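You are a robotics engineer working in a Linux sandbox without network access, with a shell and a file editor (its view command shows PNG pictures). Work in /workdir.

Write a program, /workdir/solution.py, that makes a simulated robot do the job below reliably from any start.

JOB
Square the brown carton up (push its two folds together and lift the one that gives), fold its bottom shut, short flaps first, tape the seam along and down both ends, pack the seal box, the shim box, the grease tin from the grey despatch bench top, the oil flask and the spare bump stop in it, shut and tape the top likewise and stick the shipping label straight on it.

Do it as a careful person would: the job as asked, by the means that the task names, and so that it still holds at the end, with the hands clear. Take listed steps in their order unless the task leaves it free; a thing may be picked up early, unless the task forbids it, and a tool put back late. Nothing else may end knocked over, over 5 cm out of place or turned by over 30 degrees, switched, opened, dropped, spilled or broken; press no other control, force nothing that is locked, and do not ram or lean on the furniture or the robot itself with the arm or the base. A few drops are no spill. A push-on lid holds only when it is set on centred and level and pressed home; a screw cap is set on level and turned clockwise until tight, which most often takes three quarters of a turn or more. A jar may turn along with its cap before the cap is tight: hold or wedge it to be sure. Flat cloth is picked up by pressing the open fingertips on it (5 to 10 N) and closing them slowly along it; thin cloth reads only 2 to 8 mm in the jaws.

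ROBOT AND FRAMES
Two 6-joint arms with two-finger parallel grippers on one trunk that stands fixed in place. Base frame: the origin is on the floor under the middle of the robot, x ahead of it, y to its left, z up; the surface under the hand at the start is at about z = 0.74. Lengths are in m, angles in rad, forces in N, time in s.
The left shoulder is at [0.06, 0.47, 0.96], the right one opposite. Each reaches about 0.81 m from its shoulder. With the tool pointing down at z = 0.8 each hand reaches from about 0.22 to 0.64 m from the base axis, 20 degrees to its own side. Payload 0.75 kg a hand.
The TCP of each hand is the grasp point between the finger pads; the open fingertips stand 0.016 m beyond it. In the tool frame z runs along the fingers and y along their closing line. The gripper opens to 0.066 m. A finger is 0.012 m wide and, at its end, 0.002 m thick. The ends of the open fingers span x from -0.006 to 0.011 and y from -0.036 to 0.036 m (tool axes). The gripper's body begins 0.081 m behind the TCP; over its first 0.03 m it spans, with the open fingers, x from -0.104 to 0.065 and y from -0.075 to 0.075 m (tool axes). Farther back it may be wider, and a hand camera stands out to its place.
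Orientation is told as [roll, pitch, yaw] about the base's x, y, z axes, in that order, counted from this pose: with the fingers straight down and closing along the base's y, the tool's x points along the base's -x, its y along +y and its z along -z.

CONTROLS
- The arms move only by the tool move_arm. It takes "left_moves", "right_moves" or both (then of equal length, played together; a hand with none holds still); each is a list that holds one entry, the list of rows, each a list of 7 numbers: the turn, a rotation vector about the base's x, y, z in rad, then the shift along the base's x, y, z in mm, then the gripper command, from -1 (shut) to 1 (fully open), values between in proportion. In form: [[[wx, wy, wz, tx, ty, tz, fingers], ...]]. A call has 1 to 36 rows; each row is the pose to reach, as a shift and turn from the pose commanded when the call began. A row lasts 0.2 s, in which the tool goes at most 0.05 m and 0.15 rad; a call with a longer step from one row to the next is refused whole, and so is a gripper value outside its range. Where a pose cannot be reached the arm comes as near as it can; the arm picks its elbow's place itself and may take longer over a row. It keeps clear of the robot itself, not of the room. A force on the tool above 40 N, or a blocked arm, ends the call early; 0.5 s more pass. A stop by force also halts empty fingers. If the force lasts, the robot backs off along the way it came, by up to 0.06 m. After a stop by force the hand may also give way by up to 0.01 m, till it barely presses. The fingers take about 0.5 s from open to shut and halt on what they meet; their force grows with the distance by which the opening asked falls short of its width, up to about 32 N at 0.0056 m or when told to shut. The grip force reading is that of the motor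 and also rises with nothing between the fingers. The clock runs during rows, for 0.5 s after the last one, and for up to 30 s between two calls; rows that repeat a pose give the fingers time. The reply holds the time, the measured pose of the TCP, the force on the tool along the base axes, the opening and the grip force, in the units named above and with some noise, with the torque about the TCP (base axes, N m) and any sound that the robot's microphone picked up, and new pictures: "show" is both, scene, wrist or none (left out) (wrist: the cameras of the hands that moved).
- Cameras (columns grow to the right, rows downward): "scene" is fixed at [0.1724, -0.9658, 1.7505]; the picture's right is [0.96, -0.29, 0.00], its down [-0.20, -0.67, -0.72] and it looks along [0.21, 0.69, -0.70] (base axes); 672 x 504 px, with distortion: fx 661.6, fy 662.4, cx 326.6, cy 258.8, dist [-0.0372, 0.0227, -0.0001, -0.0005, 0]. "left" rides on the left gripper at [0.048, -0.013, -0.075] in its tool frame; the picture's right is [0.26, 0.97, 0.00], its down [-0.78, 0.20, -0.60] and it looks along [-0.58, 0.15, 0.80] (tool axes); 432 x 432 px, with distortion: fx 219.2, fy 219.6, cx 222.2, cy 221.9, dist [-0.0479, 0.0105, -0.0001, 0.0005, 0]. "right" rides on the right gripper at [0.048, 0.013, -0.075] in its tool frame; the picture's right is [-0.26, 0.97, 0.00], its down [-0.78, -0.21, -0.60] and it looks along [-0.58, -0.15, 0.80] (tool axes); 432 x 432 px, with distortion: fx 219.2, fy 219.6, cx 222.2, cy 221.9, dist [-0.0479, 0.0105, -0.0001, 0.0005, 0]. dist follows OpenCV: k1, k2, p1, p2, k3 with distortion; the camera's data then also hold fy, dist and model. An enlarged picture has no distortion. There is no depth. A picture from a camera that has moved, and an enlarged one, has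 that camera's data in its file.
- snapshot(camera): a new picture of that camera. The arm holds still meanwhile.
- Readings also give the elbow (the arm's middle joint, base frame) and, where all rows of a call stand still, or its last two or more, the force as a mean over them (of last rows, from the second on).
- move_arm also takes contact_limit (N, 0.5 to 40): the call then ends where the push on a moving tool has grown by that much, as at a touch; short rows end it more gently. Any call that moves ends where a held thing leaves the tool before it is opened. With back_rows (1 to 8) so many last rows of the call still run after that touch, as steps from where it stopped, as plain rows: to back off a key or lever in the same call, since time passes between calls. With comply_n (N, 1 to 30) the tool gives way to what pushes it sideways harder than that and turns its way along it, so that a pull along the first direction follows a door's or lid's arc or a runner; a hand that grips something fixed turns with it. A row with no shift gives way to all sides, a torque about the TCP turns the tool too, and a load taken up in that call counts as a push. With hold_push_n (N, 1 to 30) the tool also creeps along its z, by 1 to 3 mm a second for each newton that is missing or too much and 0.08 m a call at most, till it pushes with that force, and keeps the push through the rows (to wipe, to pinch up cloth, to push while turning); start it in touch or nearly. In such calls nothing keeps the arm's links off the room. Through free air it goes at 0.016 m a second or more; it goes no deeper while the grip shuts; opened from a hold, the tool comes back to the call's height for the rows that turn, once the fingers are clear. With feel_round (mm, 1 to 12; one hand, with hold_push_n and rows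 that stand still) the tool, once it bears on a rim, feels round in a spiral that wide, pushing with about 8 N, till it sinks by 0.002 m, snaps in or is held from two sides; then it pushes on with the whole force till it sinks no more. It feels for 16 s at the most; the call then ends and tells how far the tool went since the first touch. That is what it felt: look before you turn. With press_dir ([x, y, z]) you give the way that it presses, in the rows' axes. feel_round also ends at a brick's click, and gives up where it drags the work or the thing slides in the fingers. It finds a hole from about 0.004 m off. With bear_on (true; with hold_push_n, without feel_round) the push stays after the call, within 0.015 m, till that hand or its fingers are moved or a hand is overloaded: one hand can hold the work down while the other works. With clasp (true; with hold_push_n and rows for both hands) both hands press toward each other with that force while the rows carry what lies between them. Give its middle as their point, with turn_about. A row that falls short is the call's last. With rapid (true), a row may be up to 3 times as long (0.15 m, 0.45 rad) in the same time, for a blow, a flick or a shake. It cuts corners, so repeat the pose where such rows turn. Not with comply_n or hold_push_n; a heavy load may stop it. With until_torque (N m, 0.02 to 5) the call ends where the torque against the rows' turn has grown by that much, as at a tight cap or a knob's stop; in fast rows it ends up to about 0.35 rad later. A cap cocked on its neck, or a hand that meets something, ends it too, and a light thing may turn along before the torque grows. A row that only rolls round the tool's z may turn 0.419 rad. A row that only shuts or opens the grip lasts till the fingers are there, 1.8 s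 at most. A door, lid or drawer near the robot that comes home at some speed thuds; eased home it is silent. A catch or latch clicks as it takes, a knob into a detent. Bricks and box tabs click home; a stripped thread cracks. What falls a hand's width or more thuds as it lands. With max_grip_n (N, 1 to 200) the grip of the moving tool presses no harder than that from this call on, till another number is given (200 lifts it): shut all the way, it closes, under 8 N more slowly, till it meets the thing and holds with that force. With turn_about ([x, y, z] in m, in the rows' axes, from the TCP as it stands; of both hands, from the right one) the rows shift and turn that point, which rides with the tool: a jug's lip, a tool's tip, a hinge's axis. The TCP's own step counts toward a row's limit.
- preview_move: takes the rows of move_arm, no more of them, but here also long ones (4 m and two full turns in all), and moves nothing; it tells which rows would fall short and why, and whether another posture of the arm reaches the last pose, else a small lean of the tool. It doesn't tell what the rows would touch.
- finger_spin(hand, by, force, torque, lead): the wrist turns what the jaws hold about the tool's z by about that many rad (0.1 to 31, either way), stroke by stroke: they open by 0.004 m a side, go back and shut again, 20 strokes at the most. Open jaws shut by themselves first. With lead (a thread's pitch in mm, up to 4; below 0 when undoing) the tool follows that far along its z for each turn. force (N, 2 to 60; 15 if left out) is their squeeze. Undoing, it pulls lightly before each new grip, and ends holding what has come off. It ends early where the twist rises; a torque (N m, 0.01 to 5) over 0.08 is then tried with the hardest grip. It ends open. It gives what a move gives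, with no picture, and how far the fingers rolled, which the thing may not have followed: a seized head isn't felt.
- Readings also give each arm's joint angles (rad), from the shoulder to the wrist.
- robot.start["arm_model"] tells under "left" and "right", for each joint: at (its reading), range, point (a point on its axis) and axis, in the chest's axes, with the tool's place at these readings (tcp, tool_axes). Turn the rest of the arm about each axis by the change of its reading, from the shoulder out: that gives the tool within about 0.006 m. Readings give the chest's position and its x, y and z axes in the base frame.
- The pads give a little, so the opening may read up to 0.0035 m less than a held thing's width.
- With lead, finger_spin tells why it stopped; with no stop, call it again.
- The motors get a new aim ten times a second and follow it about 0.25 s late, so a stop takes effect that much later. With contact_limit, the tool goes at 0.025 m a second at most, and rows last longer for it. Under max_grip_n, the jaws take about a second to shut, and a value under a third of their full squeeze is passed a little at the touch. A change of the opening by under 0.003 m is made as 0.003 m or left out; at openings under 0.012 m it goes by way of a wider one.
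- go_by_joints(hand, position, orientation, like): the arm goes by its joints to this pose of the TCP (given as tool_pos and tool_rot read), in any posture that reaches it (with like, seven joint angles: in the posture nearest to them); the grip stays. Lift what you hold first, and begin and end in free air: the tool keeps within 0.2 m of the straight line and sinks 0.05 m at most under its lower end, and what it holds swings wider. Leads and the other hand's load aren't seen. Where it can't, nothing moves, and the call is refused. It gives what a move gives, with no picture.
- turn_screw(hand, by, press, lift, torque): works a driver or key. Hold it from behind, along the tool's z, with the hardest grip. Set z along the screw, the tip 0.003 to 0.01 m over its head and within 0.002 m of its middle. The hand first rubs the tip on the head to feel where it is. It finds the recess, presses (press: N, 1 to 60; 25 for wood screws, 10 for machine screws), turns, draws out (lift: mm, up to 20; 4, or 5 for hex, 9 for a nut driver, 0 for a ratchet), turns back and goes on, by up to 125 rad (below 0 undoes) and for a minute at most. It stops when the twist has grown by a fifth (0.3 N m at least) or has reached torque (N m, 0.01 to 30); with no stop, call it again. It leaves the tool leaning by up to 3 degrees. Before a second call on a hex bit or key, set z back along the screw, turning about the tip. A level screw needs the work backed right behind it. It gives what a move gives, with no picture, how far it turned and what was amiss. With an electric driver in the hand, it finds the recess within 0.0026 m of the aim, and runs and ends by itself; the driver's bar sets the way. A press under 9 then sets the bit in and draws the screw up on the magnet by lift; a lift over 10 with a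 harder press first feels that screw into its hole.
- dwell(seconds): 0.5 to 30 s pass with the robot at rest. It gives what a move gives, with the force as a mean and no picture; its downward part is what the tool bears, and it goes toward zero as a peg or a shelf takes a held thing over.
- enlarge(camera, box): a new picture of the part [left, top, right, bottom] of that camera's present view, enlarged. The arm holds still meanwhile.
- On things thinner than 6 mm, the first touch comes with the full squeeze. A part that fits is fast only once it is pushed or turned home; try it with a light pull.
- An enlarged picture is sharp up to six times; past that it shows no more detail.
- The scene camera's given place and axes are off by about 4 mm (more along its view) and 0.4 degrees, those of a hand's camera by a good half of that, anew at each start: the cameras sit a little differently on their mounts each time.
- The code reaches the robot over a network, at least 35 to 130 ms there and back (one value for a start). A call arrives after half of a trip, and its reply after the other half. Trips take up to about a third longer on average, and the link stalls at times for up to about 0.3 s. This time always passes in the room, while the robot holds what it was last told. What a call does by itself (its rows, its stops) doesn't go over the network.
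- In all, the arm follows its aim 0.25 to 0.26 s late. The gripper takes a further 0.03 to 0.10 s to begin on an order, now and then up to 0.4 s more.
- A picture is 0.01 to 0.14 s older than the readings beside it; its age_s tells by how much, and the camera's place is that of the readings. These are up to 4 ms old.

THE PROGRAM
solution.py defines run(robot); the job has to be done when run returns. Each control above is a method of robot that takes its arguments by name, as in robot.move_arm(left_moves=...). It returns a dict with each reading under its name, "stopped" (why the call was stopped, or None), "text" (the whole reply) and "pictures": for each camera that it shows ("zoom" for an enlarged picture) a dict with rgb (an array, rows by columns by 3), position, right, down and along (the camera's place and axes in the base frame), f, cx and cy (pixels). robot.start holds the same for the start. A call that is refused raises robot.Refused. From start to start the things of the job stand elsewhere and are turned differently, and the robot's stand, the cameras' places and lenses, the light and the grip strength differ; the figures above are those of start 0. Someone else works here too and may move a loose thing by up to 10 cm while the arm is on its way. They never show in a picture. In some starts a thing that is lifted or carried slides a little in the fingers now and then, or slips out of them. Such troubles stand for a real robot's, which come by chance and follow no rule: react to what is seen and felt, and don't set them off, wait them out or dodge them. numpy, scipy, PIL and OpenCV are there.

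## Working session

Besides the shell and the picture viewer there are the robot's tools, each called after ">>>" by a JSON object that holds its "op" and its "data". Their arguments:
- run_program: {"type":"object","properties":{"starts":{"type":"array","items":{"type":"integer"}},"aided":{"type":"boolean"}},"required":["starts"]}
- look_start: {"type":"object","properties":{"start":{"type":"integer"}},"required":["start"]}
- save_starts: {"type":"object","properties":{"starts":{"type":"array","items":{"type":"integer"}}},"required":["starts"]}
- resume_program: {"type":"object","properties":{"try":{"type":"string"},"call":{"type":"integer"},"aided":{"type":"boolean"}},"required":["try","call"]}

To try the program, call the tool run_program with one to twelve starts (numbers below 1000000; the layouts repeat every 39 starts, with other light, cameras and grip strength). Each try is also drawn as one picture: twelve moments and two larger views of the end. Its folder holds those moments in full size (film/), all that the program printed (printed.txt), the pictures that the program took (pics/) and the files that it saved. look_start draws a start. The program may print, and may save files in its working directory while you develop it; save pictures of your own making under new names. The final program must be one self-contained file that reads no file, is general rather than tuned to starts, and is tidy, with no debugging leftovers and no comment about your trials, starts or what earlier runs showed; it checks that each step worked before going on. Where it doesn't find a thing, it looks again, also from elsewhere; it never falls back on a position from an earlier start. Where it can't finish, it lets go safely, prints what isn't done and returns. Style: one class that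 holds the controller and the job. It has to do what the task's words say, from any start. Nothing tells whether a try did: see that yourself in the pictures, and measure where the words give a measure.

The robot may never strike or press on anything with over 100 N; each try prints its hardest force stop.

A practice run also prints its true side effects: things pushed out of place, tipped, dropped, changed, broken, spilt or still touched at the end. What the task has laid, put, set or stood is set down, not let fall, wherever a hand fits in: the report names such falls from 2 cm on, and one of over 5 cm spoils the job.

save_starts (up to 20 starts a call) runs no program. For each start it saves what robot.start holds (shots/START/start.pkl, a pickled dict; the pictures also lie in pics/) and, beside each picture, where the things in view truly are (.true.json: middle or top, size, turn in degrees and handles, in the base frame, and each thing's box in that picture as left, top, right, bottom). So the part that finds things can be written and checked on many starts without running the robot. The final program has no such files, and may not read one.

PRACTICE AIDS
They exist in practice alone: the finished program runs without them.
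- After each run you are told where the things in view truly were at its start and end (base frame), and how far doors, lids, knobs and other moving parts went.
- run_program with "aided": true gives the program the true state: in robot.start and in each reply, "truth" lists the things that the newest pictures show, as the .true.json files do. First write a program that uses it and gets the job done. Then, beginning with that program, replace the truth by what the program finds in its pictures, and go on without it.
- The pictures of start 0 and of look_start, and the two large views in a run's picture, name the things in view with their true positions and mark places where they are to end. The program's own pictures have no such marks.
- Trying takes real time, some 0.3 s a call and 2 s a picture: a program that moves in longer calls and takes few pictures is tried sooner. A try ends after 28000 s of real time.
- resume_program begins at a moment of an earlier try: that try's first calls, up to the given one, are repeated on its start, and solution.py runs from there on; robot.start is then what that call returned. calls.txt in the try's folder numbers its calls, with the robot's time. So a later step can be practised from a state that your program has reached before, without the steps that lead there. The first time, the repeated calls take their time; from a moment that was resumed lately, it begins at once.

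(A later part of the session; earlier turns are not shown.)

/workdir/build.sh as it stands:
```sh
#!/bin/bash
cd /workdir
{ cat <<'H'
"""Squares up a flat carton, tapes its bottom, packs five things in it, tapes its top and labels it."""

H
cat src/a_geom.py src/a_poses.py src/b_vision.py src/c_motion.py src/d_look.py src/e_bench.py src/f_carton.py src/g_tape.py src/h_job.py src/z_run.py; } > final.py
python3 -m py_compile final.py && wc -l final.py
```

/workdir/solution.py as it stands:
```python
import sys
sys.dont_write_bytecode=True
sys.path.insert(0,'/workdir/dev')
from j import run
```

```bash
cd /workdir; cat src/g_tape.py src/h_job.py
```

```text
    # ------------------------------------------------------------ taping

    def take_gun(self):
        """Raises the tape gun's handle in a light grip, so that it pivots to a steep lean, then grips it hard."""

        def ease(place, lean, tilt):
            grasp = gun_grasp(lean, tilt)
            way = [hovering("right", place @ grasp), place @ grasp @ pose(-0.04 * Z), *raising(place, grasp)]
            gaps = {name: self.gap("right", way[:3], [block])
                    for name, block in self.blocks.items() if name not in ("tape gun", "bench")}
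            body = min(gaps.pop("stand"), gaps.pop("right shoulder"))
            tightest = min(room("right", way) / 0.18, body / 0.03, min(gaps.values()) / 0.01, 1)
            return tightest + 0.006 * lean - 0.015 * abs(tilt)

        def choose(place):
            choices = product((40, 30, 20, 10, 0), (0, 8, -8, 15, -15))
            return gun_grasp(*max(choices, key=lambda angles: ease(place, *angles)))

        grasp = self.pick("tape gun", "right", choose, 12)
        self.gun_way = raising(self.places["tape gun"], grasp)
        if not self.holds("right"):
            self.release("right", 0.02)
            raise Trouble("the tape gun was not gripped")
        self.move(speed=0.05, rest=3, right=self.gun_way[1:-1])
        self.move(grip={"right": -1}, rest=6, options={"max_grip_n": 200})
        top = self.gun_way[-1]
        self.move(speed=0.08, free=["right"], right=[top, leaned("right", shifted(top, 0.05 * Z))])
        self.held["right"] = "tape gun", inverse(gun_grasp(GUN_LEAN))

    def sight_gun(self):
        """Holds the tape gun over the carton's far end, and sees how it has come to sit in the fingers."""
        for station in ((0.16, 0.105), (0.13, 0.095), (0.18, 0.12)):
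            grasp = inverse(self.held["right"][1])
            self.travel(right=leaned("right", gun_frame(self.carton, *station, 90) @ grasp))
            views, tool = [self.picture("left"), self.picture("scene")], self.tool("right")
            eyes = [self.eye(view) for view in views]
            x, score = fit_shape(views, eyes, lambda x: tape_boxes(tool @ inverse(nudged(grasp, x))),
                                 ("tape", "red"), [0.008, 0.002, 0.005, 0.01, 0.25, 0.01])
            if score > 0.4:
                self.held["right"] = "tape gun", inverse(nudged(grasp, x))
                return
        raise Trouble("the tape gun was not seen in the hand")

    def return_gun(self):
        """Lays the tape gun back; its head comes down first and turns it level in the fingers."""
        self.withdraw("left")
        self.travel(right=leaned("right", shifted(self.gun_way[-1], 0.03 * Z)))
        self.move(free=["right"], right=self.gun_way[:-3:-1])
        self.move(speed=0.035, right=self.gun_way[-3::-1])
        self.held["right"] = "tape gun", inverse(self.gun_way[0]) @ self.places["tape gun"]
        self.release("right", 0.022)
        self.move(free=["right"], right=self.back_and_up("right", 0.025, 0.1))

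    def roll(self, *stations, speed=0.04):
        """Takes the gun's roller through stations of the carton, and gives where it got to.

        A station is the roller's x and z, the gun's dip, and the push along x and along z.
        """
        gun, way = self.held["right"][1], []
        for x, z, dip, along, up in stations:
            frame = gun_frame(self.carton, x + 0.001 * along, z + 0.0005 * up, dip) @ inverse(gun)
            way.append(pressed("right", frame, self.carton[:3, :3] @ [along, 0, up], apply(gun, ROLLER)))
        self.move(speed=speed, right=way)
        return apply(inverse(self.carton) @ self.tool("right") @ gun, ROLLER)

    def tape_far_end(self):
        """Rolls the tape up the far end, feeling for the wall and its edge, and on to the top.

        Where the push pries the fingers apart, the hand goes on by as much, so that the roller still presses enough.
        """
        self.roll((AT_END + 0.022, AT_TOP + 0.025, 90, 0, 0), (AT_END + 0.018, 0.016, 90, 0, 0), speed=0.08)
        self.rest_free(["right"])
        wall = self.roll((AT_END + 0.005, 0.009, 90, 0, 0), (AT_END, 0.009, 90, -2.5, 0), speed=0.025)[0]
        pried = np.clip(wall - 0.005 - self.roll((wall, 0.009, 90, -4.5, 0), speed=0.03)[0], 0, 0.007)
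        self.roll(*[(wall - pried, z + pried / 2, 90, -4.5, 0) for z in (0.009, 0.045)], speed=0.03)
        for z in np.arange(-0.012, 0.015, 0.005):
            if self.roll((wall, AT_TOP + z, 90, -3.5, 0), speed=0.03)[0] < wall - 0.023:
                break
        self.roll((wall - 0.027, AT_TOP, 88, 0, -7), speed=0.025)
        if self.roll((0.04, AT_TOP, 80, -1, -8))[0] > 0.075:
            raise Trouble("the roller does not run along the seam")

    def tape_near_end(self):
        """Rolls the tape on along the seam and down the near end, and cuts it there."""
        level = self.roll((-0.03, AT_TOP, 60, -1, -7), (-0.08, AT_TOP, 36, -1, -6.5), (-0.1, AT_TOP, 35, -1, -6.5))[2]
        for x in np.arange(-0.115, -0.165, -0.005):
            x, _, z = self.roll((x, AT_TOP, 35, -1, -6), speed=0.03)
            if z < level - 0.0065:
                break
        else:
            raise Trouble("the roller did not get over the near edge")
        wall = self.roll((x, 0.044, 35, 1, 0), (x + 0.003, 0.044, 35, 3, 0), speed=0.03)[0]
        pried = self.roll((wall, 0.044, 35, 5, 0), (wall, 0.028, 35, 5, 0), speed=0.03)[0] - wall
        low = np.clip(0.007 + 1.4 * pried, 0.015, 0.023)
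        self.roll((wall, low, 35, 5, 0), speed=0.03)
        self.roll((wall, low, 56, 3.5, 0))
        self.roll((-0.16, low, 56, 0, 0), (-0.162, 0.095, 56, 0, 0), (-0.07, 0.125, 66, 0, 0), speed=0.06)
        self.rest_free(["right"])

    def run_tape(self):
        """Tapes the seam and both ends, while the left hand holds the carton: astride the seam, then beside it."""
        carton = self.carton
        self.tape_far_end()
        lifted = on_long_flap("left", carton, 90, -0.012)
        self.move(speed=0.06, free=["left"], left=[lifted, shifted(lifted, carton[:3, :3] @ [-0.02, 0, 0.028])])
        self.move(free=["left"], left=beside_seam(carton, -0.025))
        self.move(speed=0.05, left=[beside_seam(carton, 0.003), pressed("left", beside_seam(carton, 0.003), -12 * Z)])
        self.tape_near_end()
        away = leaned("left", shifted(beside_seam(carton, 0), 0.08 * Z + 0.05 * carton[:3, 1]))
        self.move(speed=0.06, free=["left"], left=[beside_seam(carton, -0.012), away])

    def tape_shares(self):
        """How much of the far end's upper part, of the seam and of the near end's upper part is seen to be taped."""
        carton, views = self.carton, []
        for hand, end in (("right", 1), ("left", -1)):
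            target = apply(carton, [end * (LENGTH / 2 - 0.01), 0, ON_END - 0.01])
            steps = [(0.17, 0.04, 0.17), (0.15, 0.1, 0.17), (0.12, 0.16, 0.17), (0.09, 0.16, 0.22)]
            places = [target + carton[:3, :3] @ [end * out, SIDE[hand] * aside, up] for out, aside, up in steps]
            views += self.look(hand, target, places)
        views.append(self.picture("scene"))
        down = np.linspace([LENGTH / 2 + CARD, 0, ON_END - 0.012], [LENGTH / 2 + CARD, 0, ON_END - 0.036], 6)
        seam = np.linspace([-0.106, 0, ON_END], [0.106, 0, ON_END], 40)
        shares = []
        for line, normal in ((down, X), (seam, Z), (down * [-1, 1, 1], -X)):
            points = apply(carton, line[:, None] + np.array([-0.006, 0.006, -0.06, -0.05, 0.05, 0.06])[:, None] * Y)
            taped = np.zeros((len(line), 2), bool)
            for view in views:
                eye = self.eye(view)
                if unit(eye[:3, 3] - points[0, 0]) @ carton[:3, :3] @ normal > 0.15:
                    saturation = sample(view["saturation"], project(view, eye, points))
                    taped |= saturation[:, :2] > max(0.45, np.median(saturation[:, 2:]) + 0.1)
            shares.append(taped.all(axis=1).mean())
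        return np.array(shares)

    def taped(self):
        return self.flaps[[0, 2]].min() > 75 * DEG and (self.tape_shares() >= [0.8, 0.92, 0.8]).all()

    def seal(self):
        """Folds the long flaps over the short ones and tapes them."""
        if self.taped():
            return
        if self.jammed:
            self.shift(packing, self.pack_place)
            self.fold_short_flaps()
        self.shift(taping, self.work_place)
        self.fold_long_flaps()
        self.spot("tape gun")
        self.take_gun()
        self.sight_gun()
        self.run_tape()
        self.return_gun()
        self.locate(corner=0.03, flaps=0.02)
        if not self.taped():
            raise Trouble("the tape does not cover the seam and both ends")

    # ------------------------------------------------------------ packing and labelling

    def pack(self, name):
        """Sets an item down at its place in the carton."""

        def choose(place):
            for grasp in self.packing_grasps(name, place):
                return grasp
            raise Trouble(f"the {name} cannot be gripped for packing")

        if self.packed(name):
            print(f"The {name} slipped out of the fingers into the carton.")
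            return
        self.spot(name)
        for _ in range(3):
            if not self.packing_grasps(name, self.places[name]):
                self.park(name)
        self.take_item(name, "left", choose)
        way = into_slot(self.carton, name, self.held["left"][1])
        over = leaned("left", way[0])
        self.travel(left=over)
        for end in (2, 4, 6):
            self.move(speed=0.06, left=way[max(end - 2, 1):end])
            if self.offset("left")[2] > 0.013:
                self.move(speed=0.08, free=["left"], left=way[end - 2:0:-1] + [over])
                self.locate(["left"], 0.02, 0.1)
                raise Trouble("the hand came down on a flap")
        self.move(speed=0.025, left=way[6:])
        if not self.holds("left"):
            raise Trouble(f"the {name} slipped out")
        self.release("left")
        self.move(speed=0.08, free=["left"], left=[shifted(way[-1], 0.12 * Z), over])
        self.locate(["left"], 0.02, 0.05)
        if not self.packed(name):
            raise Trouble(f"the {name} is not in the carton")
        del self.blocks[name]

    def packed(self, name):
        return (np.abs(apply(inverse(self.carton), self.places[name][:3, 3])[:2]) < [LENGTH / 2, WIDTH / 2]).all()

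    def take_label(self):
        """Peels the label off its feeder, with the hand swung so that the arm reaches both feeder and carton."""
        label = self.spot("label")
        places = [slid(self.carton, [x, y, turn])
                  for y in np.arange(0, -0.1, -0.03) for x, turn in ((0, 0), (0, 0.2), (-0.02, -0.2))]
        choices = product(places, sorted(range(-45, 41, 5), key=abs))
        place, self.label_swing = self.best_place(choices, lambda choice: labelling(label, choice[1], choice[0]))
        self.shift(partial(labelling, label, self.label_swing), place)
        self.withdraw("right")
        label = self.spot("label")
        way = peeling(label, self.label_swing)
        self.travel(grip={"left": -0.3}, left=way[0])
        self.settle("left")
        self.move(speed=0.05, free=["left"], left=way[1])
        self.settle("left")
        self.move(grip={"left": -1}, rest=5, options={"max_grip_n": 200})
        self.move(speed=0.04, left=way[2:])
        self.move(free=["left"], left=self.raised("left", 0.12))
        if self.find_near("label", [self.picture("scene")], label, 0.01, 10) is not None:
            raise Trouble("the label did not come off its feeder")
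        self.held["left"] = "label", inverse(way[1]) @ label

    def dab(self, x, y):
        """Presses the right fingertips on a spot of the label."""
        self.move(speed=0.06, free=["right"], right=[self.raised("right", 0.025), dabbing(self.carton, x, y, 0.012)])
        self.move(speed=0.025, right=dabbing(self.carton, x, y, -0.008))

    def lay_label(self):
        """Lays the label along the carton's top, and lets it go once the right hand has pressed its far end on."""
        way = laying(self.carton, self.label_swing)
        self.travel(left=way[0])
        self.settle("left")
        self.move(speed=0.04, left=way[1:5])
        del self.held["left"]
        self.travel(grip={"right": -1}, right=dabbing(self.carton, 0.04, 0, 0.03))
        self.dab(0.035, 0)
        self.move(grip={"left": -0.7}, rest=3)
        self.move(speed=0.03, left=way[5])
        self.move(free=["left"], left=way[6])

    def label_turn(self):
        """By how many degrees the label on the carton's top is askew, or None if it is not there."""
        middle, views = apply(self.carton, [0, LABEL_Y, ON_END]), self.views_of(self.carton[:3, 3], SIDE)
        maps, grid = self.above(views, ["light"], middle[2], middle[:2] - 0.11, middle[:2] + 0.11, 0.0015)
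        angles = bearing(self.carton[:, 0]) + np.arange(-44, 45, 2) * DEG
        score, frame = match(maps, grid, THINGS["label"][3][:2], angles)
        if score < 0.25 or np.linalg.norm(frame[:3, 3] - middle) > 0.04:
            return None
        return (bearing(frame[:, 0]) - bearing(self.carton[:, 0])) / DEG

    def label(self):
        """Sticks the label on the carton's top and presses it down all over."""
        if "left" not in self.held and self.label_turn() is None:
            self.take_label()
        if "left" in self.held:
            self.lay_label()
        self.travel(grip={"right": -1}, right=dabbing(self.carton, 0.04, 0, 0.03))
        for x, y in product((0.04, 0.012, -0.016, -0.044), (0, 0.024, -0.024)):
            self.dab(x, y)
        self.move(free=["right"], right=self.raised("right", 0.08))
        self.locate(corner=0.02, flaps=0.01)
        turn = self.label_turn()
        if turn is None:
            raise Trouble("the label is not on the carton")
        if abs(turn) > 8:
            print(f"The label is {abs(turn):.0f} degrees askew.")

    # ------------------------------------------------------------ the job

    def let_go(self, keep=None):
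        """Gets both hands free, and empty but for the thing to keep."""
        for hand in SIDE:
            if hand in self.held and not self.holds(hand):
                self.release(hand, 0.066)
            if hand not in self.held and self.grip[hand] < -0.9:
                self.move(grip={hand: -0.5}, rest=3)
        for hand in SIDE:
            start = self.goal[hand] if hand in self.held else self.back_off(hand, 0.015)
            with suppress(Trouble):
                self.move(speed=0.06, free=[hand], **{hand: [start, leaned(hand, shifted(start, 0.06 * Z))]})
        for hand, (name, _) in list(self.held.items()):
            if name == "tape gun":
                self.return_gun()
            elif name != keep:
                self.set_down(hand, self.places[name])

    def recover(self):
        """Lets go after a step went wrong, and looks how the carton now stands."""
        self.let_go(keep="label")
        if "carton" in self.blocks:
            self.locate(corner=0.2, flaps=0.3)
        self.upset = False

    def attempt(self, step, *arguments, tries=4):
        """Does a step, and begins it anew if it goes wrong."""
        for count in range(1, tries + 1):
            try:
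                if self.upset:
                    self.recover()
                return step(*arguments)
            except Trouble as trouble:
                self.note_trouble(trouble)
                if count == tries:
                    raise

    def note_trouble(self, trouble):
        print(f"At {self.state['time_s']:.0f} s: {trouble}.")
        self.upset = True

    def prepare(self):
        self.survey()
        self.plan()

    def steps(self):
        return [("find the things", self.prepare),
                ("make room on the bench", self.clear_bench),
                ("square the carton up", self.square),
                ("stand it up", self.stand_up),
                ("fold the bottom's short flaps", self.fold_short_flaps),
                ("shut and tape the bottom", self.seal),
                ("turn the carton over", self.turn_over),
                *[(f"pack the {name}", self.pack, name) for name in SLOTS],
                ("fold the top's short flaps", self.fold_short_flaps),
                ("shut and tape the top", self.seal),
                ("stick the label on", self.label)]

    def work(self):
        """Does the steps in turn, tells what could not be done and takes the hands away."""
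        left_to_do = self.steps()
        try:
            while left_to_do:
                self.attempt(*left_to_do[0][1:])
                del left_to_do[0]
            print("The carton is packed, taped and labelled.")
        except Exception as failure:
            print(f"Giving up ({failure!r}). Not done:", "; ".join(step[0] for step in left_to_do))
            with suppress(Trouble):
                self.let_go()
        for hand in [*SIDE, *SIDE]:
            with suppress(Trouble):
                self.withdraw(hand)
```

```bash
cd /workdir; ./build.sh; awk 'length>120' final.py | head; cp final.py solution.py; python3 -m pyflakes solution.py 2>/dev/null | head
```

```text
2238 final.py
```

>>> {"op": "run_program", "data": {"starts": [31,32,33,34,35,36,38,60]}}

```text
start 31: the program ran to its end; ended at 1148 s after 652 calls; force stops 0; side effects: none; picture: runs/124_start31/film.png
truly, at the start (base frame, m): seal box middle [0.333, 0.176, 0.756], turned 134.0 degrees; brown carton inside top [0.295, -0.056, 0.828], turned -69.0 degrees; shim box middle [0.325, 0.276, 0.751], turned 116.0 degrees; grease tin middle [0.429, 0.297, 0.753], turned 110.0 degrees; oil flask middle [0.394, 0.41, 0.755], turned 146.0 degrees; spare bump stop middle [0.428, 0.221, 0.76], turned 98.0 degrees; shipping label middle [0.586, 0.221, 0.815], turned -87.0 degrees; brown carton left wall middle [0.325, -0.007, 0.749], turned to 2.0 degrees (shut 90.0, open 0.0); brown carton left bottom flap middle [0.24, -0.039, 0.749], turned to 0.0 degrees (shut 90.0, open 0.0); brown carton front bottom flap middle [0.249, -0.073, 0.742], turned to 0.0 degrees (shut 90.0, open 0.0); brown carton left top flap middle [0.409, 0.024, 0.749], turned to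 0.0 degrees (shut 90.0, open 0.0); brown carton front top flap middle [0.425, -0.007, 0.742], turned to 0.0 degrees (shut 90.0, open 0.0); brown carton back wall middle [0.397, -0.199, 0.752], turned to 178.0 degrees (shut 90.0, open 0.0); brown carton back bottom flap middle [0.309, -0.232, 0.752], turned to 0.0 degrees (shut 90.0, open 0.0); label feeder middle [0.612, 0.222, 0.777], turned -87.0 degrees; brown carton back top flap middle [0.484, -0.166, 0.752], turned to 0.0 degrees (shut 90.0, open 0.0)
truly, at the end (base frame, m): brown carton middle [0.403, -0.014, 0.792], turned -36.0 degrees; shipping label middle [0.372, -0.051, 0.845], turned -127.0 degrees; red tape gun middle [0.433, -0.407, 0.769], turned -17.0 degrees; brown carton left top flap middle [0.291, -0.038, 0.839], turned to 90.0 degrees (shut 90.0, open 0.0); brown carton left wall middle [0.255, -0.013, 0.792], turned to 88.1 degrees (shut 90.0, open 0.0); brown carton front top flap middle [0.377, -0.049, 0.843], turned to 90.3 degrees (shut 90.0, open 0.0); brown carton back wall middle [0.304, -0.157, 0.792], turned to 91.9 degrees (shut 90.0, open 0.0); brown carton back top flap middle [0.33, -0.122, 0.843], turned to 90.2 degrees (shut 90.0, open 0.0)
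truly, parts that move: brown carton left wall turns from 90 (shut) to 0 (open) degrees: 2 at the start, 2 to 135 on the way, 88.1 at the end; brown carton left bottom flap turns from 90 (shut) to 0 (open) degrees: 0 at the start, 0 to 146.1 on the way, 89.7 at the end; brown carton front bottom flap turns from 90 (shut) to 0 (open) degrees: 0 at the start, 0 to 90.3 on the way, 90 at the end; brown carton left top flap turns from 90 (shut) to 0 (open) degrees: 0 at the start, 0 to 146.8 on the way, 90 at the end; brown carton front top flap turns from 90 (shut) to 0 (open) degrees: 0 at the start, -23.4 to 90.3 on the way, 90.3 at the end; brown carton back wall turns from 90 (shut) to 0 (open) degrees: 178 at the start, 45 to 178 on the way, 91.9 at the end; brown carton back bottom flap turns from 90 (shut) to 0 (open) degrees: 0 at the start, 0 to 90.3 on the way, 90 at the end; brown carton back top flap turns from 90 (shut) to 0 (open) degrees: 0 at the start, -19.1 to 90.3 on the way, 90.2 at the end
The carton is packed, taped and labelled.

start 32: the program ran to its end; ended at 1246 s after 710 calls; force stops 0; side effects: none; picture: runs/124_start32/film.png
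truly, at the start (base frame, m): brown carton middle [0.451, -0.206, 0.742], turned -79.0 degrees; seal box middle [0.353, 0.086, 0.756], turned -80.0 degrees; brown carton inside top [0.407, -0.214, 0.828], turned -79.0 degrees; shim box middle [0.513, 0.276, 0.751], turned -165.0 degrees; grease tin middle [0.392, 0.269, 0.753], turned -177.0 degrees; oil flask middle [0.45, 0.116, 0.755], turned 132.0 degrees; spare bump stop middle [0.453, -0.011, 0.76], turned 66.0 degrees; shipping label middle [0.626, 0.095, 0.815], turned -86.0 degrees; brown carton left bottom flap middle [0.356, -0.187, 0.749], turned to 0.0 degrees (shut 90.0, open 0.0); brown carton front bottom flap middle [0.359, -0.223, 0.742], turned to 0.0 degrees (shut 90.0, open 0.0); brown carton left wall middle [0.444, -0.171, 0.749], turned to 2.0 degrees (shut 90.0, open 0.0); brown carton back bottom flap middle [0.39, -0.39, 0.752], turned to 0.0 degrees (shut 90.0, open 0.0); brown carton left top flap middle [0.533, -0.155, 0.749], turned to 0.0 degrees (shut 90.0, open 0.0); brown carton back wall middle [0.482, -0.373, 0.752], turned to 178.0 degrees (shut 90.0, open 0.0); label feeder middle [0.652, 0.097, 0.777], turned -86.0 degrees; brown carton front top flap middle [0.543, -0.188, 0.742], turned to 0.0 degrees (shut 90.0, open 0.0)
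truly, at the end (base frame, m): brown carton middle [0.428, -0.014, 0.792], turned -37.0 degrees; shipping label middle [0.399, -0.051, 0.845], turned -127.0 degrees; brown carton left top flap middle [0.316, -0.036, 0.839], turned to 90.0 degrees (shut 90.0, open 0.0); brown carton left wall middle [0.28, -0.011, 0.792], turned to 88.1 degrees (shut 90.0, open 0.0); brown carton front top flap middle [0.402, -0.049, 0.843], turned to 90.3 degrees (shut 90.0, open 0.0); red tape gun middle [0.489, -0.619, 0.769], turned -8.0 degrees; brown carton back wall middle [0.327, -0.156, 0.792], turned to 91.9 degrees (shut 90.0, open 0.0); brown carton back top flap middle [0.353, -0.121, 0.843], turned to 90.2 degrees (shut 90.0, open 0.0)
truly, parts that move: brown carton left bottom flap turns from 90 (shut) to 0 (open) degrees: 0 at the start, -0.2 to 144.9 on the way, 89.7 at the end; brown carton front bottom flap turns from 90 (shut) to 0 (open) degrees: 0 at the start, 0 to 90.3 on the way, 90 at the end; brown carton left wall turns from 90 (shut) to 0 (open) degrees: 2 at the start, 2 to 135 on the way, 88.1 at the end; brown carton back bottom flap turns from 90 (shut) to 0 (open) degrees: 0 at the start, 0 to 90.3 on the way, 90.1 at the end; brown carton left top flap turns from 90 (shut) to 0 (open) degrees: 0 at the start, 0 to 145.4 on the way, 90 at the end; brown carton back wall turns from 90 (shut) to 0 (open) degrees: 178 at the start, 45 to 178 on the way, 91.9 at the end; brown carton front top flap turns from 90 (shut) to 0 (open) degrees: 0 at the start, -23.7 to 90.3 on the way, 90.3 at the end; brown carton right bottom flap turns from 90 (shut) to 0 (open) degrees: -0 at the start, -0 to 159.6 on the way, 89.7 at the end
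The carton is packed, taped and labelled.

start 33: the program ran to its end; ended at 1281 s after 700 calls; force stops 0; side effects: none; picture: runs/124_start33/film.png
truly, at the start (base frame, m): brown carton middle [0.373, -0.206, 0.742], turned -110.0 degrees; seal box middle [0.497, 0.02, 0.756], turned -103.0 degrees; brown carton inside top [0.331, -0.191, 0.828], turned -110.0 degrees; shim box middle [0.266, 0.157, 0.751], turned 147.0 degrees; grease tin middle [0.382, 0.209, 0.753], turned -50.0 degrees; oil flask middle [0.27, 0.033, 0.755], turned 165.0 degrees; spare bump stop middle [0.36, -0.01, 0.76], turned 96.0 degrees; shipping label middle [0.589, 0.066, 0.815], turned -82.0 degrees; brown carton back wall middle [0.316, -0.366, 0.752], turned to 178.0 degrees (shut 90.0, open 0.0); brown carton left wall middle [0.385, -0.173, 0.749], turned to 2.0 degrees (shut 90.0, open 0.0); brown carton back top flap middle [0.404, -0.397, 0.752], turned to 0.0 degrees (shut 90.0, open 0.0); brown carton back bottom flap middle [0.228, -0.334, 0.752], turned to 0.0 degrees (shut 90.0, open 0.0); brown carton front top flap middle [0.462, -0.237, 0.742], turned to 0.0 degrees (shut 90.0, open 0.0); brown carton front bottom flap middle [0.285, -0.174, 0.742], turned to 0.0 degrees (shut 90.0, open 0.0); brown carton left top flap middle [0.47, -0.203, 0.749], turned to 0.0 degrees (shut 90.0, open 0.0); brown carton left bottom flap middle [0.3, -0.143, 0.749], turned to 0.0 degrees (shut 90.0, open 0.0)
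truly, at the end (base frame, m): brown carton middle [0.402, -0.047, 0.792], turned -37.0 degrees; shipping label middle [0.373, -0.083, 0.845], turned -128.0 degrees; brown carton left top flap middle [0.291, -0.07, 0.839], turned to 90.0 degrees (shut 90.0, open 0.0); brown carton left wall middle [0.255, -0.045, 0.792], turned to 88.0 degrees (shut 90.0, open 0.0); brown carton back top flap middle [0.329, -0.155, 0.843], turned to 90.2 degrees (shut 90.0, open 0.0); brown carton back wall middle [0.303, -0.189, 0.792], turned to 92.0 degrees (shut 90.0, open 0.0); red tape gun middle [0.484, -0.615, 0.769], turned 7.0 degrees; brown carton front top flap middle [0.376, -0.082, 0.843], turned to 90.3 degrees (shut 90.0, open 0.0); brown carton right top flap middle [0.415, -0.167, 0.839], turned to 90.0 degrees (shut 90.0, open 0.0); brown carton right wall middle [0.45, -0.192, 0.792], turned to 88.0 degrees (shut 90.0, open 0.0)
truly, parts that move: brown carton back wall turns from 90 (shut) to 0 (open) degrees: 178 at the start, 45 to 178 on the way, 92 at the end; brown carton left wall turns from 90 (shut) to 0 (open) degrees: 2 at the start, 2 to 135 on the way, 88 at the end; brown carton back top flap turns from 90 (shut) to 0 (open) degrees: 0 at the start, -18.6 to 90.3 on the way, 90.2 at the end; brown carton back bottom flap turns from 90 (shut) to 0 (open) degrees: 0 at the start, 0 to 90.4 on the way, 90.1 at the end; brown carton front top flap turns from 90 (shut) to 0 (open) degrees: 0 at the start, -24.7 to 90.3 on the way, 90.3 at the end; brown carton front bottom flap turns from 90 (shut) to 0 (open) degrees: 0 at the start, 0 to 90.3 on the way, 90 at the end; brown carton left top flap turns from 90 (shut) to 0 (open) degrees: 0 at the start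, 0 to 145.4 on the way, 90 at the end; brown carton left bottom flap turns from 90 (shut) to 0 (open) degrees: 0 at the start, 0 to 146 on the way, 89.7 at the end
The carton is packed, taped and labelled.

start 34: the program ran to its end; ended at 1283 s after 737 calls; force stops 0; side effects: none; picture: runs/124_start34/film.png
truly, at the start (base frame, m): brown carton middle [0.39, -0.21, 0.742], turned -93.0 degrees; seal box middle [0.305, 0.231, 0.756], turned -33.0 degrees; brown carton inside top [0.345, -0.208, 0.828], turned -93.0 degrees; shim box middle [0.258, -0.004, 0.751], turned 81.0 degrees; grease tin middle [0.38, 0.035, 0.753], turned -80.0 degrees; oil flask middle [0.38, 0.127, 0.755], turned -40.0 degrees; spare bump stop middle [0.459, 0.233, 0.76], turned 165.0 degrees; shipping label middle [0.575, 0.095, 0.815], turned -90.0 degrees; brown carton left wall middle [0.392, -0.175, 0.749], turned to 2.0 degrees (shut 90.0, open 0.0); brown carton front top flap middle [0.484, -0.215, 0.742], turned to 0.0 degrees (shut 90.0, open 0.0); brown carton left top flap middle [0.481, -0.18, 0.749], turned to 0.0 degrees (shut 90.0, open 0.0); brown carton back wall middle [0.381, -0.38, 0.752], turned to 178.0 degrees (shut 90.0, open 0.0); brown carton front bottom flap middle [0.296, -0.205, 0.742], turned to 0.0 degrees (shut 90.0, open 0.0); brown carton left bottom flap middle [0.302, -0.17, 0.749], turned to 0.0 degrees (shut 90.0, open 0.0); brown carton back top flap middle [0.475, -0.385, 0.752], turned to 0.0 degrees (shut 90.0, open 0.0); brown carton back bottom flap middle [0.288, -0.375, 0.752], turned to 0.0 degrees (shut 90.0, open 0.0)
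truly, at the end (base frame, m): brown carton middle [0.401, -0.027, 0.792], turned -31.0 degrees; shipping label middle [0.375, -0.065, 0.845], turned -121.0 degrees; brown carton left top flap middle [0.292, -0.061, 0.839], turned to 90.0 degrees (shut 90.0, open 0.0); red tape gun middle [0.451, -0.604, 0.769], turned 8.0 degrees; brown carton left wall middle [0.254, -0.041, 0.792], turned to 88.1 degrees (shut 90.0, open 0.0); brown carton front top flap middle [0.379, -0.064, 0.843], turned to 90.3 degrees (shut 90.0, open 0.0); brown carton back wall middle [0.317, -0.179, 0.792], turned to 91.9 degrees (shut 90.0, open 0.0); brown carton back top flap middle [0.339, -0.142, 0.843], turned to 90.2 degrees (shut 90.0, open 0.0)
truly, parts that move: brown carton left wall turns from 90 (shut) to 0 (open) degrees: 2 at the start, 2 to 135 on the way, 88.1 at the end; brown carton front top flap turns from 90 (shut) to 0 (open) degrees: 0 at the start, -23.7 to 90.3 on the way, 90.3 at the end; brown carton left top flap turns from 90 (shut) to 0 (open) degrees: 0 at the start, 0 to 144.8 on the way, 90 at the end; brown carton back wall turns from 90 (shut) to 0 (open) degrees: 178 at the start, 45 to 178 on the way, 91.9 at the end; brown carton front bottom flap turns from 90 (shut) to 0 (open) degrees: 0 at the start, 0 to 90.3 on the way, 90 at the end; brown carton left bottom flap turns from 90 (shut) to 0 (open) degrees: 0 at the start, 0 to 145.5 on the way, 89.7 at the end; brown carton back top flap turns from 90 (shut) to 0 (open) degrees: 0 at the start, -21.7 to 90.3 on the way, 90.2 at the end; brown carton back bottom flap turns from 90 (shut) to 0 (open) degrees: 0 at the start, 0 to 90.4 on the way, 90.1 at the end
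The carton is packed, taped and labelled.

start 35: the program ran to its end; ended at 1251 s after 709 calls; force stops 0; side effects: none; picture: runs/124_start35/film.png
truly, at the start (base frame, m): brown carton middle [0.488, -0.204, 0.742], turned -105.0 degrees; seal box middle [0.324, 0.211, 0.756], turned 153.0 degrees; brown carton inside top [0.445, -0.192, 0.828], turned -105.0 degrees; shim box middle [0.293, 0.021, 0.751], turned -6.0 degrees; grease tin middle [0.393, 0.012, 0.753], turned -51.0 degrees; oil flask middle [0.429, 0.137, 0.755], turned 72.0 degrees; spare bump stop middle [0.492, 0.036, 0.76], turned -121.0 degrees; shipping label middle [0.613, 0.124, 0.815], turned -102.0 degrees; brown carton back bottom flap middle [0.353, -0.343, 0.752], turned to 0.0 degrees (shut 90.0, open 0.0); brown carton front bottom flap middle [0.398, -0.179, 0.742], turned to 0.0 degrees (shut 90.0, open 0.0); brown carton back wall middle [0.443, -0.367, 0.752], turned to 178.0 degrees (shut 90.0, open 0.0); brown carton left bottom flap middle [0.411, -0.146, 0.749], turned to 0.0 degrees (shut 90.0, open 0.0); brown carton left wall middle [0.497, -0.17, 0.749], turned to 2.0 degrees (shut 90.0, open 0.0); brown carton back top flap middle [0.534, -0.392, 0.752], turned to 0.0 degrees (shut 90.0, open 0.0); brown carton front top flap middle [0.579, -0.228, 0.742], turned to 0.0 degrees (shut 90.0, open 0.0); brown carton left top flap middle [0.584, -0.193, 0.749], turned to 0.0 degrees (shut 90.0, open 0.0)
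truly, at the end (base frame, m): brown carton middle [0.392, -0.018, 0.792], turned -27.0 degrees; shipping label middle [0.369, -0.059, 0.845], turned -118.0 degrees; brown carton left top flap middle [0.285, -0.059, 0.839], turned to 90.0 degrees (shut 90.0, open 0.0); brown carton front top flap middle [0.372, -0.056, 0.843], turned to 90.3 degrees (shut 90.0, open 0.0); brown carton left wall middle [0.246, -0.041, 0.792], turned to 88.0 degrees (shut 90.0, open 0.0); red tape gun middle [0.475, -0.651, 0.769], turned 19.0 degrees; brown carton back wall middle [0.318, -0.175, 0.792], turned to 92.0 degrees (shut 90.0, open 0.0); brown carton back top flap middle [0.337, -0.137, 0.843], turned to 90.2 degrees (shut 90.0, open 0.0); brown carton right top flap middle [0.424, -0.134, 0.839], turned to 90.0 degrees (shut 90.0, open 0.0)
truly, parts that move: brown carton back bottom flap turns from 90 (shut) to 0 (open) degrees: 0 at the start, 0 to 90.4 on the way, 90 at the end; brown carton front bottom flap turns from 90 (shut) to 0 (open) degrees: 0 at the start, 0 to 90.3 on the way, 90.1 at the end; brown carton back wall turns from 90 (shut) to 0 (open) degrees: 178 at the start, 45 to 178 on the way, 92 at the end; brown carton left bottom flap turns from 90 (shut) to 0 (open) degrees: 0 at the start, 0 to 147.6 on the way, 89.7 at the end; brown carton left wall turns from 90 (shut) to 0 (open) degrees: 2 at the start, 2 to 135 on the way, 88 at the end; brown carton back top flap turns from 90 (shut) to 0 (open) degrees: 0 at the start, -18.8 to 90.3 on the way, 90.2 at the end; brown carton front top flap turns from 90 (shut) to 0 (open) degrees: 0 at the start, -24.7 to 90.3 on the way, 90.3 at the end; brown carton left top flap turns from 90 (shut) to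 0 (open) degrees: 0 at the start, 0 to 145.7 on the way, 90 at the end
At 691 s: a move was stopped (stopped in row 5 (left hand): the held thing left the tool; the commanded pose is now the measured one).
The carton is packed, taped and labelled.

start 36: the program ran to its end; ended at 1227 s after 670 calls; force stops 0; side effects: none; picture: runs/124_start36/film.png
truly, at the start (base frame, m): brown carton middle [0.42, -0.065, 0.742], turned -90.0 degrees; seal box middle [0.56, 0.3, 0.756], turned 9.0 degrees; brown carton inside top [0.375, -0.065, 0.828], turned -90.0 degrees; shim box middle [0.448, 0.288, 0.751], turned 90.0 degrees; grease tin middle [0.378, 0.113, 0.753], turned -120.0 degrees; oil flask middle [0.39, 0.243, 0.755], turned -93.0 degrees; spare bump stop middle [0.459, 0.095, 0.76], turned 121.0 degrees; shipping label middle [0.575, 0.195, 0.815], turned -90.0 degrees; brown carton left bottom flap middle [0.33, -0.03, 0.749], turned to 0.0 degrees (shut 90.0, open 0.0); brown carton front bottom flap middle [0.326, -0.065, 0.742], turned to 0.0 degrees (shut 90.0, open 0.0); brown carton back bottom flap middle [0.326, -0.235, 0.752], turned to 0.0 degrees (shut 90.0, open 0.0); brown carton left wall middle [0.42, -0.03, 0.749], turned to 2.0 degrees (shut 90.0, open 0.0); brown carton right bottom flap middle [0.33, -0.27, 0.745], turned to -0.0 degrees (shut 90.0, open 0.0); brown carton back wall middle [0.42, -0.235, 0.752], turned to 178.0 degrees (shut 90.0, open 0.0); brown carton right wall middle [0.42, -0.27, 0.745], turned to 2.0 degrees (shut 90.0, open 0.0); brown carton left top flap middle [0.51, -0.03, 0.749], turned to 0.0 degrees (shut 90.0, open 0.0)
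truly, at the end (base frame, m): brown carton middle [0.4, -0.031, 0.792], turned -36.0 degrees; shipping label middle [0.37, -0.071, 0.845], turned -126.0 degrees; red tape gun middle [0.466, -0.5, 0.769], turned 11.0 degrees; brown carton left top flap middle [0.288, -0.055, 0.839], turned to 90.0 degrees (shut 90.0, open 0.0); brown carton left wall middle [0.253, -0.031, 0.792], turned to 88.1 degrees (shut 90.0, open 0.0); brown carton front top flap middle [0.375, -0.066, 0.843], turned to 90.2 degrees (shut 90.0, open 0.0); brown carton back wall middle [0.302, -0.174, 0.792], turned to 91.9 degrees (shut 90.0, open 0.0); brown carton back top flap middle [0.328, -0.139, 0.843], turned to 90.2 degrees (shut 90.0, open 0.0); brown carton right top flap middle [0.414, -0.15, 0.839], turned to 90.0 degrees (shut 90.0, open 0.0); brown carton right wall middle [0.45, -0.174, 0.792], turned to 88.1 degrees (shut 90.0, open 0.0)
truly, parts that move: brown carton left bottom flap turns from 90 (shut) to 0 (open) degrees: 0 at the start, 0 to 147.4 on the way, 89.7 at the end; brown carton front bottom flap turns from 90 (shut) to 0 (open) degrees: 0 at the start, 0 to 90.3 on the way, 90 at the end; brown carton back bottom flap turns from 90 (shut) to 0 (open) degrees: 0 at the start, 0 to 90.3 on the way, 90.1 at the end; brown carton left wall turns from 90 (shut) to 0 (open) degrees: 2 at the start, 2 to 135 on the way, 88.1 at the end; brown carton right bottom flap turns from 90 (shut) to 0 (open) degrees: -0 at the start, -0 to 155.2 on the way, 89.7 at the end; brown carton back wall turns from 90 (shut) to 0 (open) degrees: 178 at the start, 45 to 178 on the way, 91.9 at the end; brown carton right wall turns from 90 (shut) to 0 (open) degrees: 2 at the start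, 2 to 135 on the way, 88.1 at the end; brown carton left top flap turns from 90 (shut) to 0 (open) degrees: 0 at the start, 0 to 146.1 on the way, 90 at the end
The carton is packed, taped and labelled.

start 38: the program ran to its end; ended at 1236 s after 694 calls; force stops 0; side effects: none; picture: runs/124_start38/film.png
truly, at the start (base frame, m): brown carton middle [0.384, -0.132, 0.742], turned -67.0 degrees; seal box middle [0.294, 0.268, 0.756], turned 74.0 degrees; brown carton inside top [0.343, -0.149, 0.828], turned -67.0 degrees; shim box middle [0.502, 0.077, 0.751], turned 106.0 degrees; grease tin middle [0.509, 0.193, 0.753], turned 5.0 degrees; oil flask middle [0.364, 0.111, 0.755], turned 80.0 degrees; spare bump stop middle [0.457, 0.316, 0.76], turned 107.0 degrees; shipping label middle [0.622, 0.087, 0.815], turned -54.0 degrees; brown carton left bottom flap middle [0.287, -0.135, 0.749], turned to 0.0 degrees (shut 90.0, open 0.0); brown carton front bottom flap middle [0.297, -0.168, 0.742], turned to 0.0 degrees (shut 90.0, open 0.0); brown carton left wall middle [0.37, -0.1, 0.749], turned to 2.0 degrees (shut 90.0, open 0.0); brown carton left top flap middle [0.453, -0.065, 0.749], turned to 0.0 degrees (shut 90.0, open 0.0); brown carton front top flap middle [0.47, -0.096, 0.742], turned to 0.0 degrees (shut 90.0, open 0.0); label feeder middle [0.643, 0.102, 0.777], turned -54.0 degrees; brown carton back bottom flap middle [0.363, -0.325, 0.752], turned to 0.0 degrees (shut 90.0, open 0.0); brown carton back wall middle [0.45, -0.289, 0.752], turned to 178.0 degrees (shut 90.0, open 0.0)
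truly, at the end (base frame, m): brown carton middle [0.389, -0.083, 0.792], turned -29.0 degrees; shipping label middle [0.366, -0.124, 0.845], turned -118.0 degrees; brown carton back top flap middle [0.332, -0.2, 0.843], turned to 90.2 degrees (shut 90.0, open 0.0); brown carton back wall middle [0.311, -0.238, 0.792], turned to 91.9 degrees (shut 90.0, open 0.0); red tape gun middle [0.479, -0.6, 0.769], turned 29.0 degrees; brown carton right top flap middle [0.419, -0.199, 0.839], turned to 90.0 degrees (shut 90.0, open 0.0); brown carton left top flap middle [0.281, -0.122, 0.839], turned to 90.0 degrees (shut 90.0, open 0.0); brown carton front top flap middle [0.368, -0.121, 0.843], turned to 90.3 degrees (shut 90.0, open 0.0); brown carton left wall middle [0.243, -0.102, 0.792], turned to 88.1 degrees (shut 90.0, open 0.0)
truly, parts that move: brown carton left bottom flap turns from 90 (shut) to 0 (open) degrees: 0 at the start, 0 to 146.2 on the way, 89.7 at the end; brown carton front bottom flap turns from 90 (shut) to 0 (open) degrees: 0 at the start, -0.2 to 90.3 on the way, 90.1 at the end; brown carton left wall turns from 90 (shut) to 0 (open) degrees: 2 at the start, 2 to 135 on the way, 88.1 at the end; brown carton left top flap turns from 90 (shut) to 0 (open) degrees: 0 at the start, 0 to 145.5 on the way, 90 at the end; brown carton front top flap turns from 90 (shut) to 0 (open) degrees: 0 at the start, -23.8 to 90.3 on the way, 90.3 at the end; brown carton back bottom flap turns from 90 (shut) to 0 (open) degrees: 0 at the start, 0 to 90.4 on the way, 90 at the end; brown carton back wall turns from 90 (shut) to 0 (open) degrees: 178 at the start, 45 to 178 on the way, 91.9 at the end; brown carton right bottom flap turns from 90 (shut)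 to 0 (open) degrees: -0 at the start, -0 to 156.3 on the way, 89.7 at the end
The carton is packed, taped and labelled.

start 60: the program ran to its end; ended at 1193 s after 662 calls; force stops 0; side effects: none; picture: runs/124_start60/film.png
truly, at the start (base frame, m): brown carton middle [0.37, -0.065, 0.742], turned -90.0 degrees; seal box middle [0.255, 0.235, 0.756], turned -87.0 degrees; brown carton inside top [0.325, -0.065, 0.828], turned -90.0 degrees; shim box middle [0.565, 0.08, 0.751], turned 93.0 degrees; grease tin middle [0.33, 0.135, 0.753], turned -80.0 degrees; oil flask middle [0.34, 0.243, 0.755], turned -93.0 degrees; spare bump stop middle [0.433, 0.264, 0.76], turned -16.0 degrees; shipping label middle [0.525, 0.195, 0.815], turned -90.0 degrees; label feeder middle [0.551, 0.195, 0.777], turned -90.0 degrees; brown carton left bottom flap middle [0.28, -0.03, 0.749], turned to 0.0 degrees (shut 90.0, open 0.0); brown carton front bottom flap middle [0.276, -0.065, 0.742], turned to 0.0 degrees (shut 90.0, open 0.0); brown carton left wall middle [0.37, -0.03, 0.749], turned to 2.0 degrees (shut 90.0, open 0.0); brown carton back bottom flap middle [0.276, -0.235, 0.752], turned to 0.0 degrees (shut 90.0, open 0.0); brown carton left top flap middle [0.46, -0.03, 0.749], turned to 0.0 degrees (shut 90.0, open 0.0); brown carton back wall middle [0.37, -0.235, 0.752], turned to 178.0 degrees (shut 90.0, open 0.0); brown carton right bottom flap middle [0.28, -0.27, 0.745], turned to -0.0 degrees (shut 90.0, open 0.0)
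truly, at the end (base frame, m): brown carton middle [0.409, -0.035, 0.792], turned -38.0 degrees; shipping label middle [0.38, -0.07, 0.845], turned -128.0 degrees; red tape gun middle [0.405, -0.501, 0.769], turned 8.0 degrees; brown carton left top flap middle [0.296, -0.056, 0.839], turned to 90.0 degrees (shut 90.0, open 0.0); brown carton left wall middle [0.261, -0.03, 0.792], turned to 88.1 degrees (shut 90.0, open 0.0); brown carton front top flap middle [0.382, -0.069, 0.843], turned to 90.3 degrees (shut 90.0, open 0.0); label feeder middle [0.551, 0.195, 0.777], turned -90.0 degrees; brown carton back wall middle [0.306, -0.175, 0.792], turned to 91.9 degrees (shut 90.0, open 0.0); brown carton back top flap middle [0.333, -0.141, 0.843], turned to 90.2 degrees (shut 90.0, open 0.0)
truly, parts that move: brown carton left bottom flap turns from 90 (shut) to 0 (open) degrees: 0 at the start, 0 to 144.9 on the way, 89.7 at the end; brown carton front bottom flap turns from 90 (shut) to 0 (open) degrees: 0 at the start, -0.1 to 90.3 on the way, 90 at the end; brown carton left wall turns from 90 (shut) to 0 (open) degrees: 2 at the start, 2 to 135 on the way, 88.1 at the end; brown carton back bottom flap turns from 90 (shut) to 0 (open) degrees: 0 at the start, 0 to 90.3 on the way, 90.1 at the end; brown carton left top flap turns from 90 (shut) to 0 (open) degrees: 0 at the start, 0 to 145.9 on the way, 90 at the end; brown carton back wall turns from 90 (shut) to 0 (open) degrees: 178 at the start, 45 to 178 on the way, 91.9 at the end; brown carton right bottom flap turns from 90 (shut) to 0 (open) degrees: -0 at the start, -0 to 159.6 on the way, 89.8 at the end; brown carton front top flap turns from 90 (shut) to 0 (open) degrees: 0 at the start, -24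 to 90.3 on the way, 90.3 at the end
At 755 s: a move was stopped (stopped in row 5 (left hand): the held thing left the tool; the commanded pose is now the measured one).
The carton is packed, taped and labelled.
```

View /workdir/runs/124_start35/film.png

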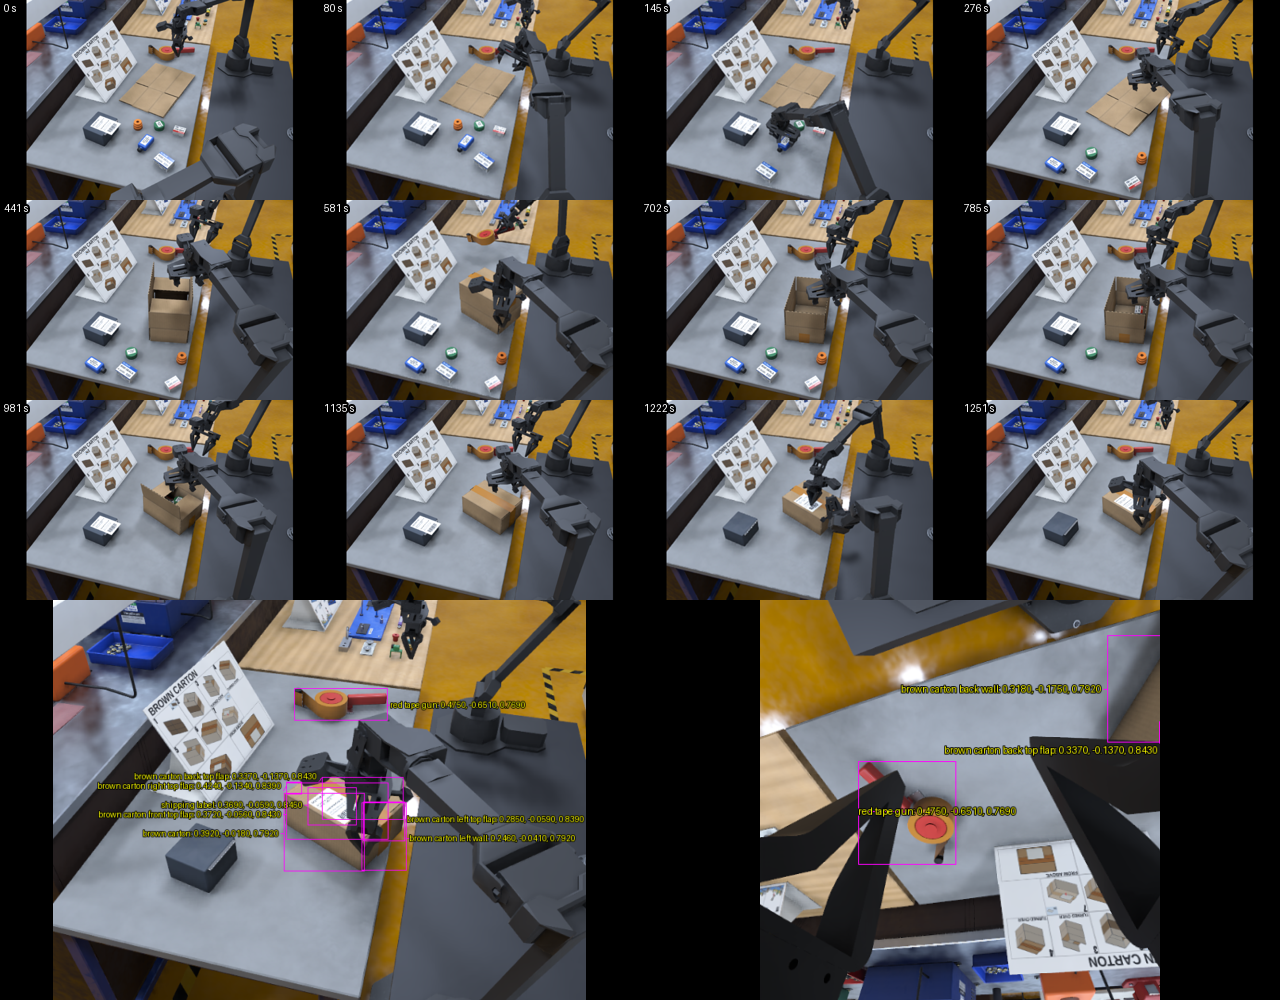

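```bash
cd /workdir; ls runs/124_start35 runs/124_start35/film; ls runs/124_start35/pics | wc -l; ls runs/124_start35/pics | tail -12; cat tmp/t47.py; cat tmp/pm.py
```

```text
runs/124_start35:
calls.txt
film
film.png
pics
printed.txt
solution.py

runs/124_start35/film:
00_0s.png
01_80s.png
02_145s.png
03_276s.png
04_441s.png
05_581s.png
06_702s.png
07_785s.png
08_981s.png
09_1135s.png
10_1222s.png
11_1251s.png
308
741_left.json
741_left.png
743_right.json
743_right.png
744_scene.json
744_scene.png
747_left.json
747_left.png
749_right.json
749_right.png
750_scene.json
750_scene.png
import sys; sys.path.insert(0,'/workdir/dev')
from j import *
import re
ims=[]
for run in sys.argv[1:]:
    s=Replay(run); log=open(s.dir+'/log.txt').read(); n=int(re.search(r'CK spare (\d+)',log).group(1))
    V=[v for v in s.saved if v['n']<n and v['camera']=='left'][-1]; ims.append(cv2.resize(rgb_of(s.get(V))[20:300,80:360],(280,280)))
    s.truth={}
    for v in s.saved:
        if n-6<v['n']<n+22: s.truth.update(v['truth'])
    C,_,_=s.true_carton()
    if C[2,2]<0: C=C@pose(axes=rot(X*np.pi))
    if C[1,0]>0: C=C@pose(axes=rot(Z*np.pi))
    print(run,*[f"{k[:4]} {((apply(inverse(C),s.truth[k]['centre'])+[0,0,.047])*1e3).round(0)} t{s.truth[k]['tilt']:.0f}" for k in SLOTS if k in s.truth])
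sheet(ims,4)
"""montage of a run's pictures: pm.py RUN first last [size] [cols]"""
import sys,glob,os,cv2,numpy as np
run,a,b=sys.argv[1],int(sys.argv[2]),int(sys.argv[3]); S=int(sys.argv[4]) if len(sys.argv)>4 else 330; C=int(sys.argv[5]) if len(sys.argv)>5 else 4
F=sorted((int(os.path.basename(f).split('_')[0]),f) for f in glob.glob(f'/workdir/runs/{run}/pics/*.png'))
I=[]
for n,f in F:
    if a<=n<=b:
        im=cv2.resize(cv2.imread(f),(S,S),interpolation=cv2.INTER_AREA); cv2.putText(im,os.path.basename(f)[:-4],(4,16),0,.55,(0,255,255),2); I.append(im)
I+= [np.zeros_like(I[0])]*(-len(I)%C)
cv2.imwrite('/workdir/tmp/m1.png',np.vstack([np.hstack(I[k:k+C]) for k in range(0,len(I),C)])); print(len(I))
```

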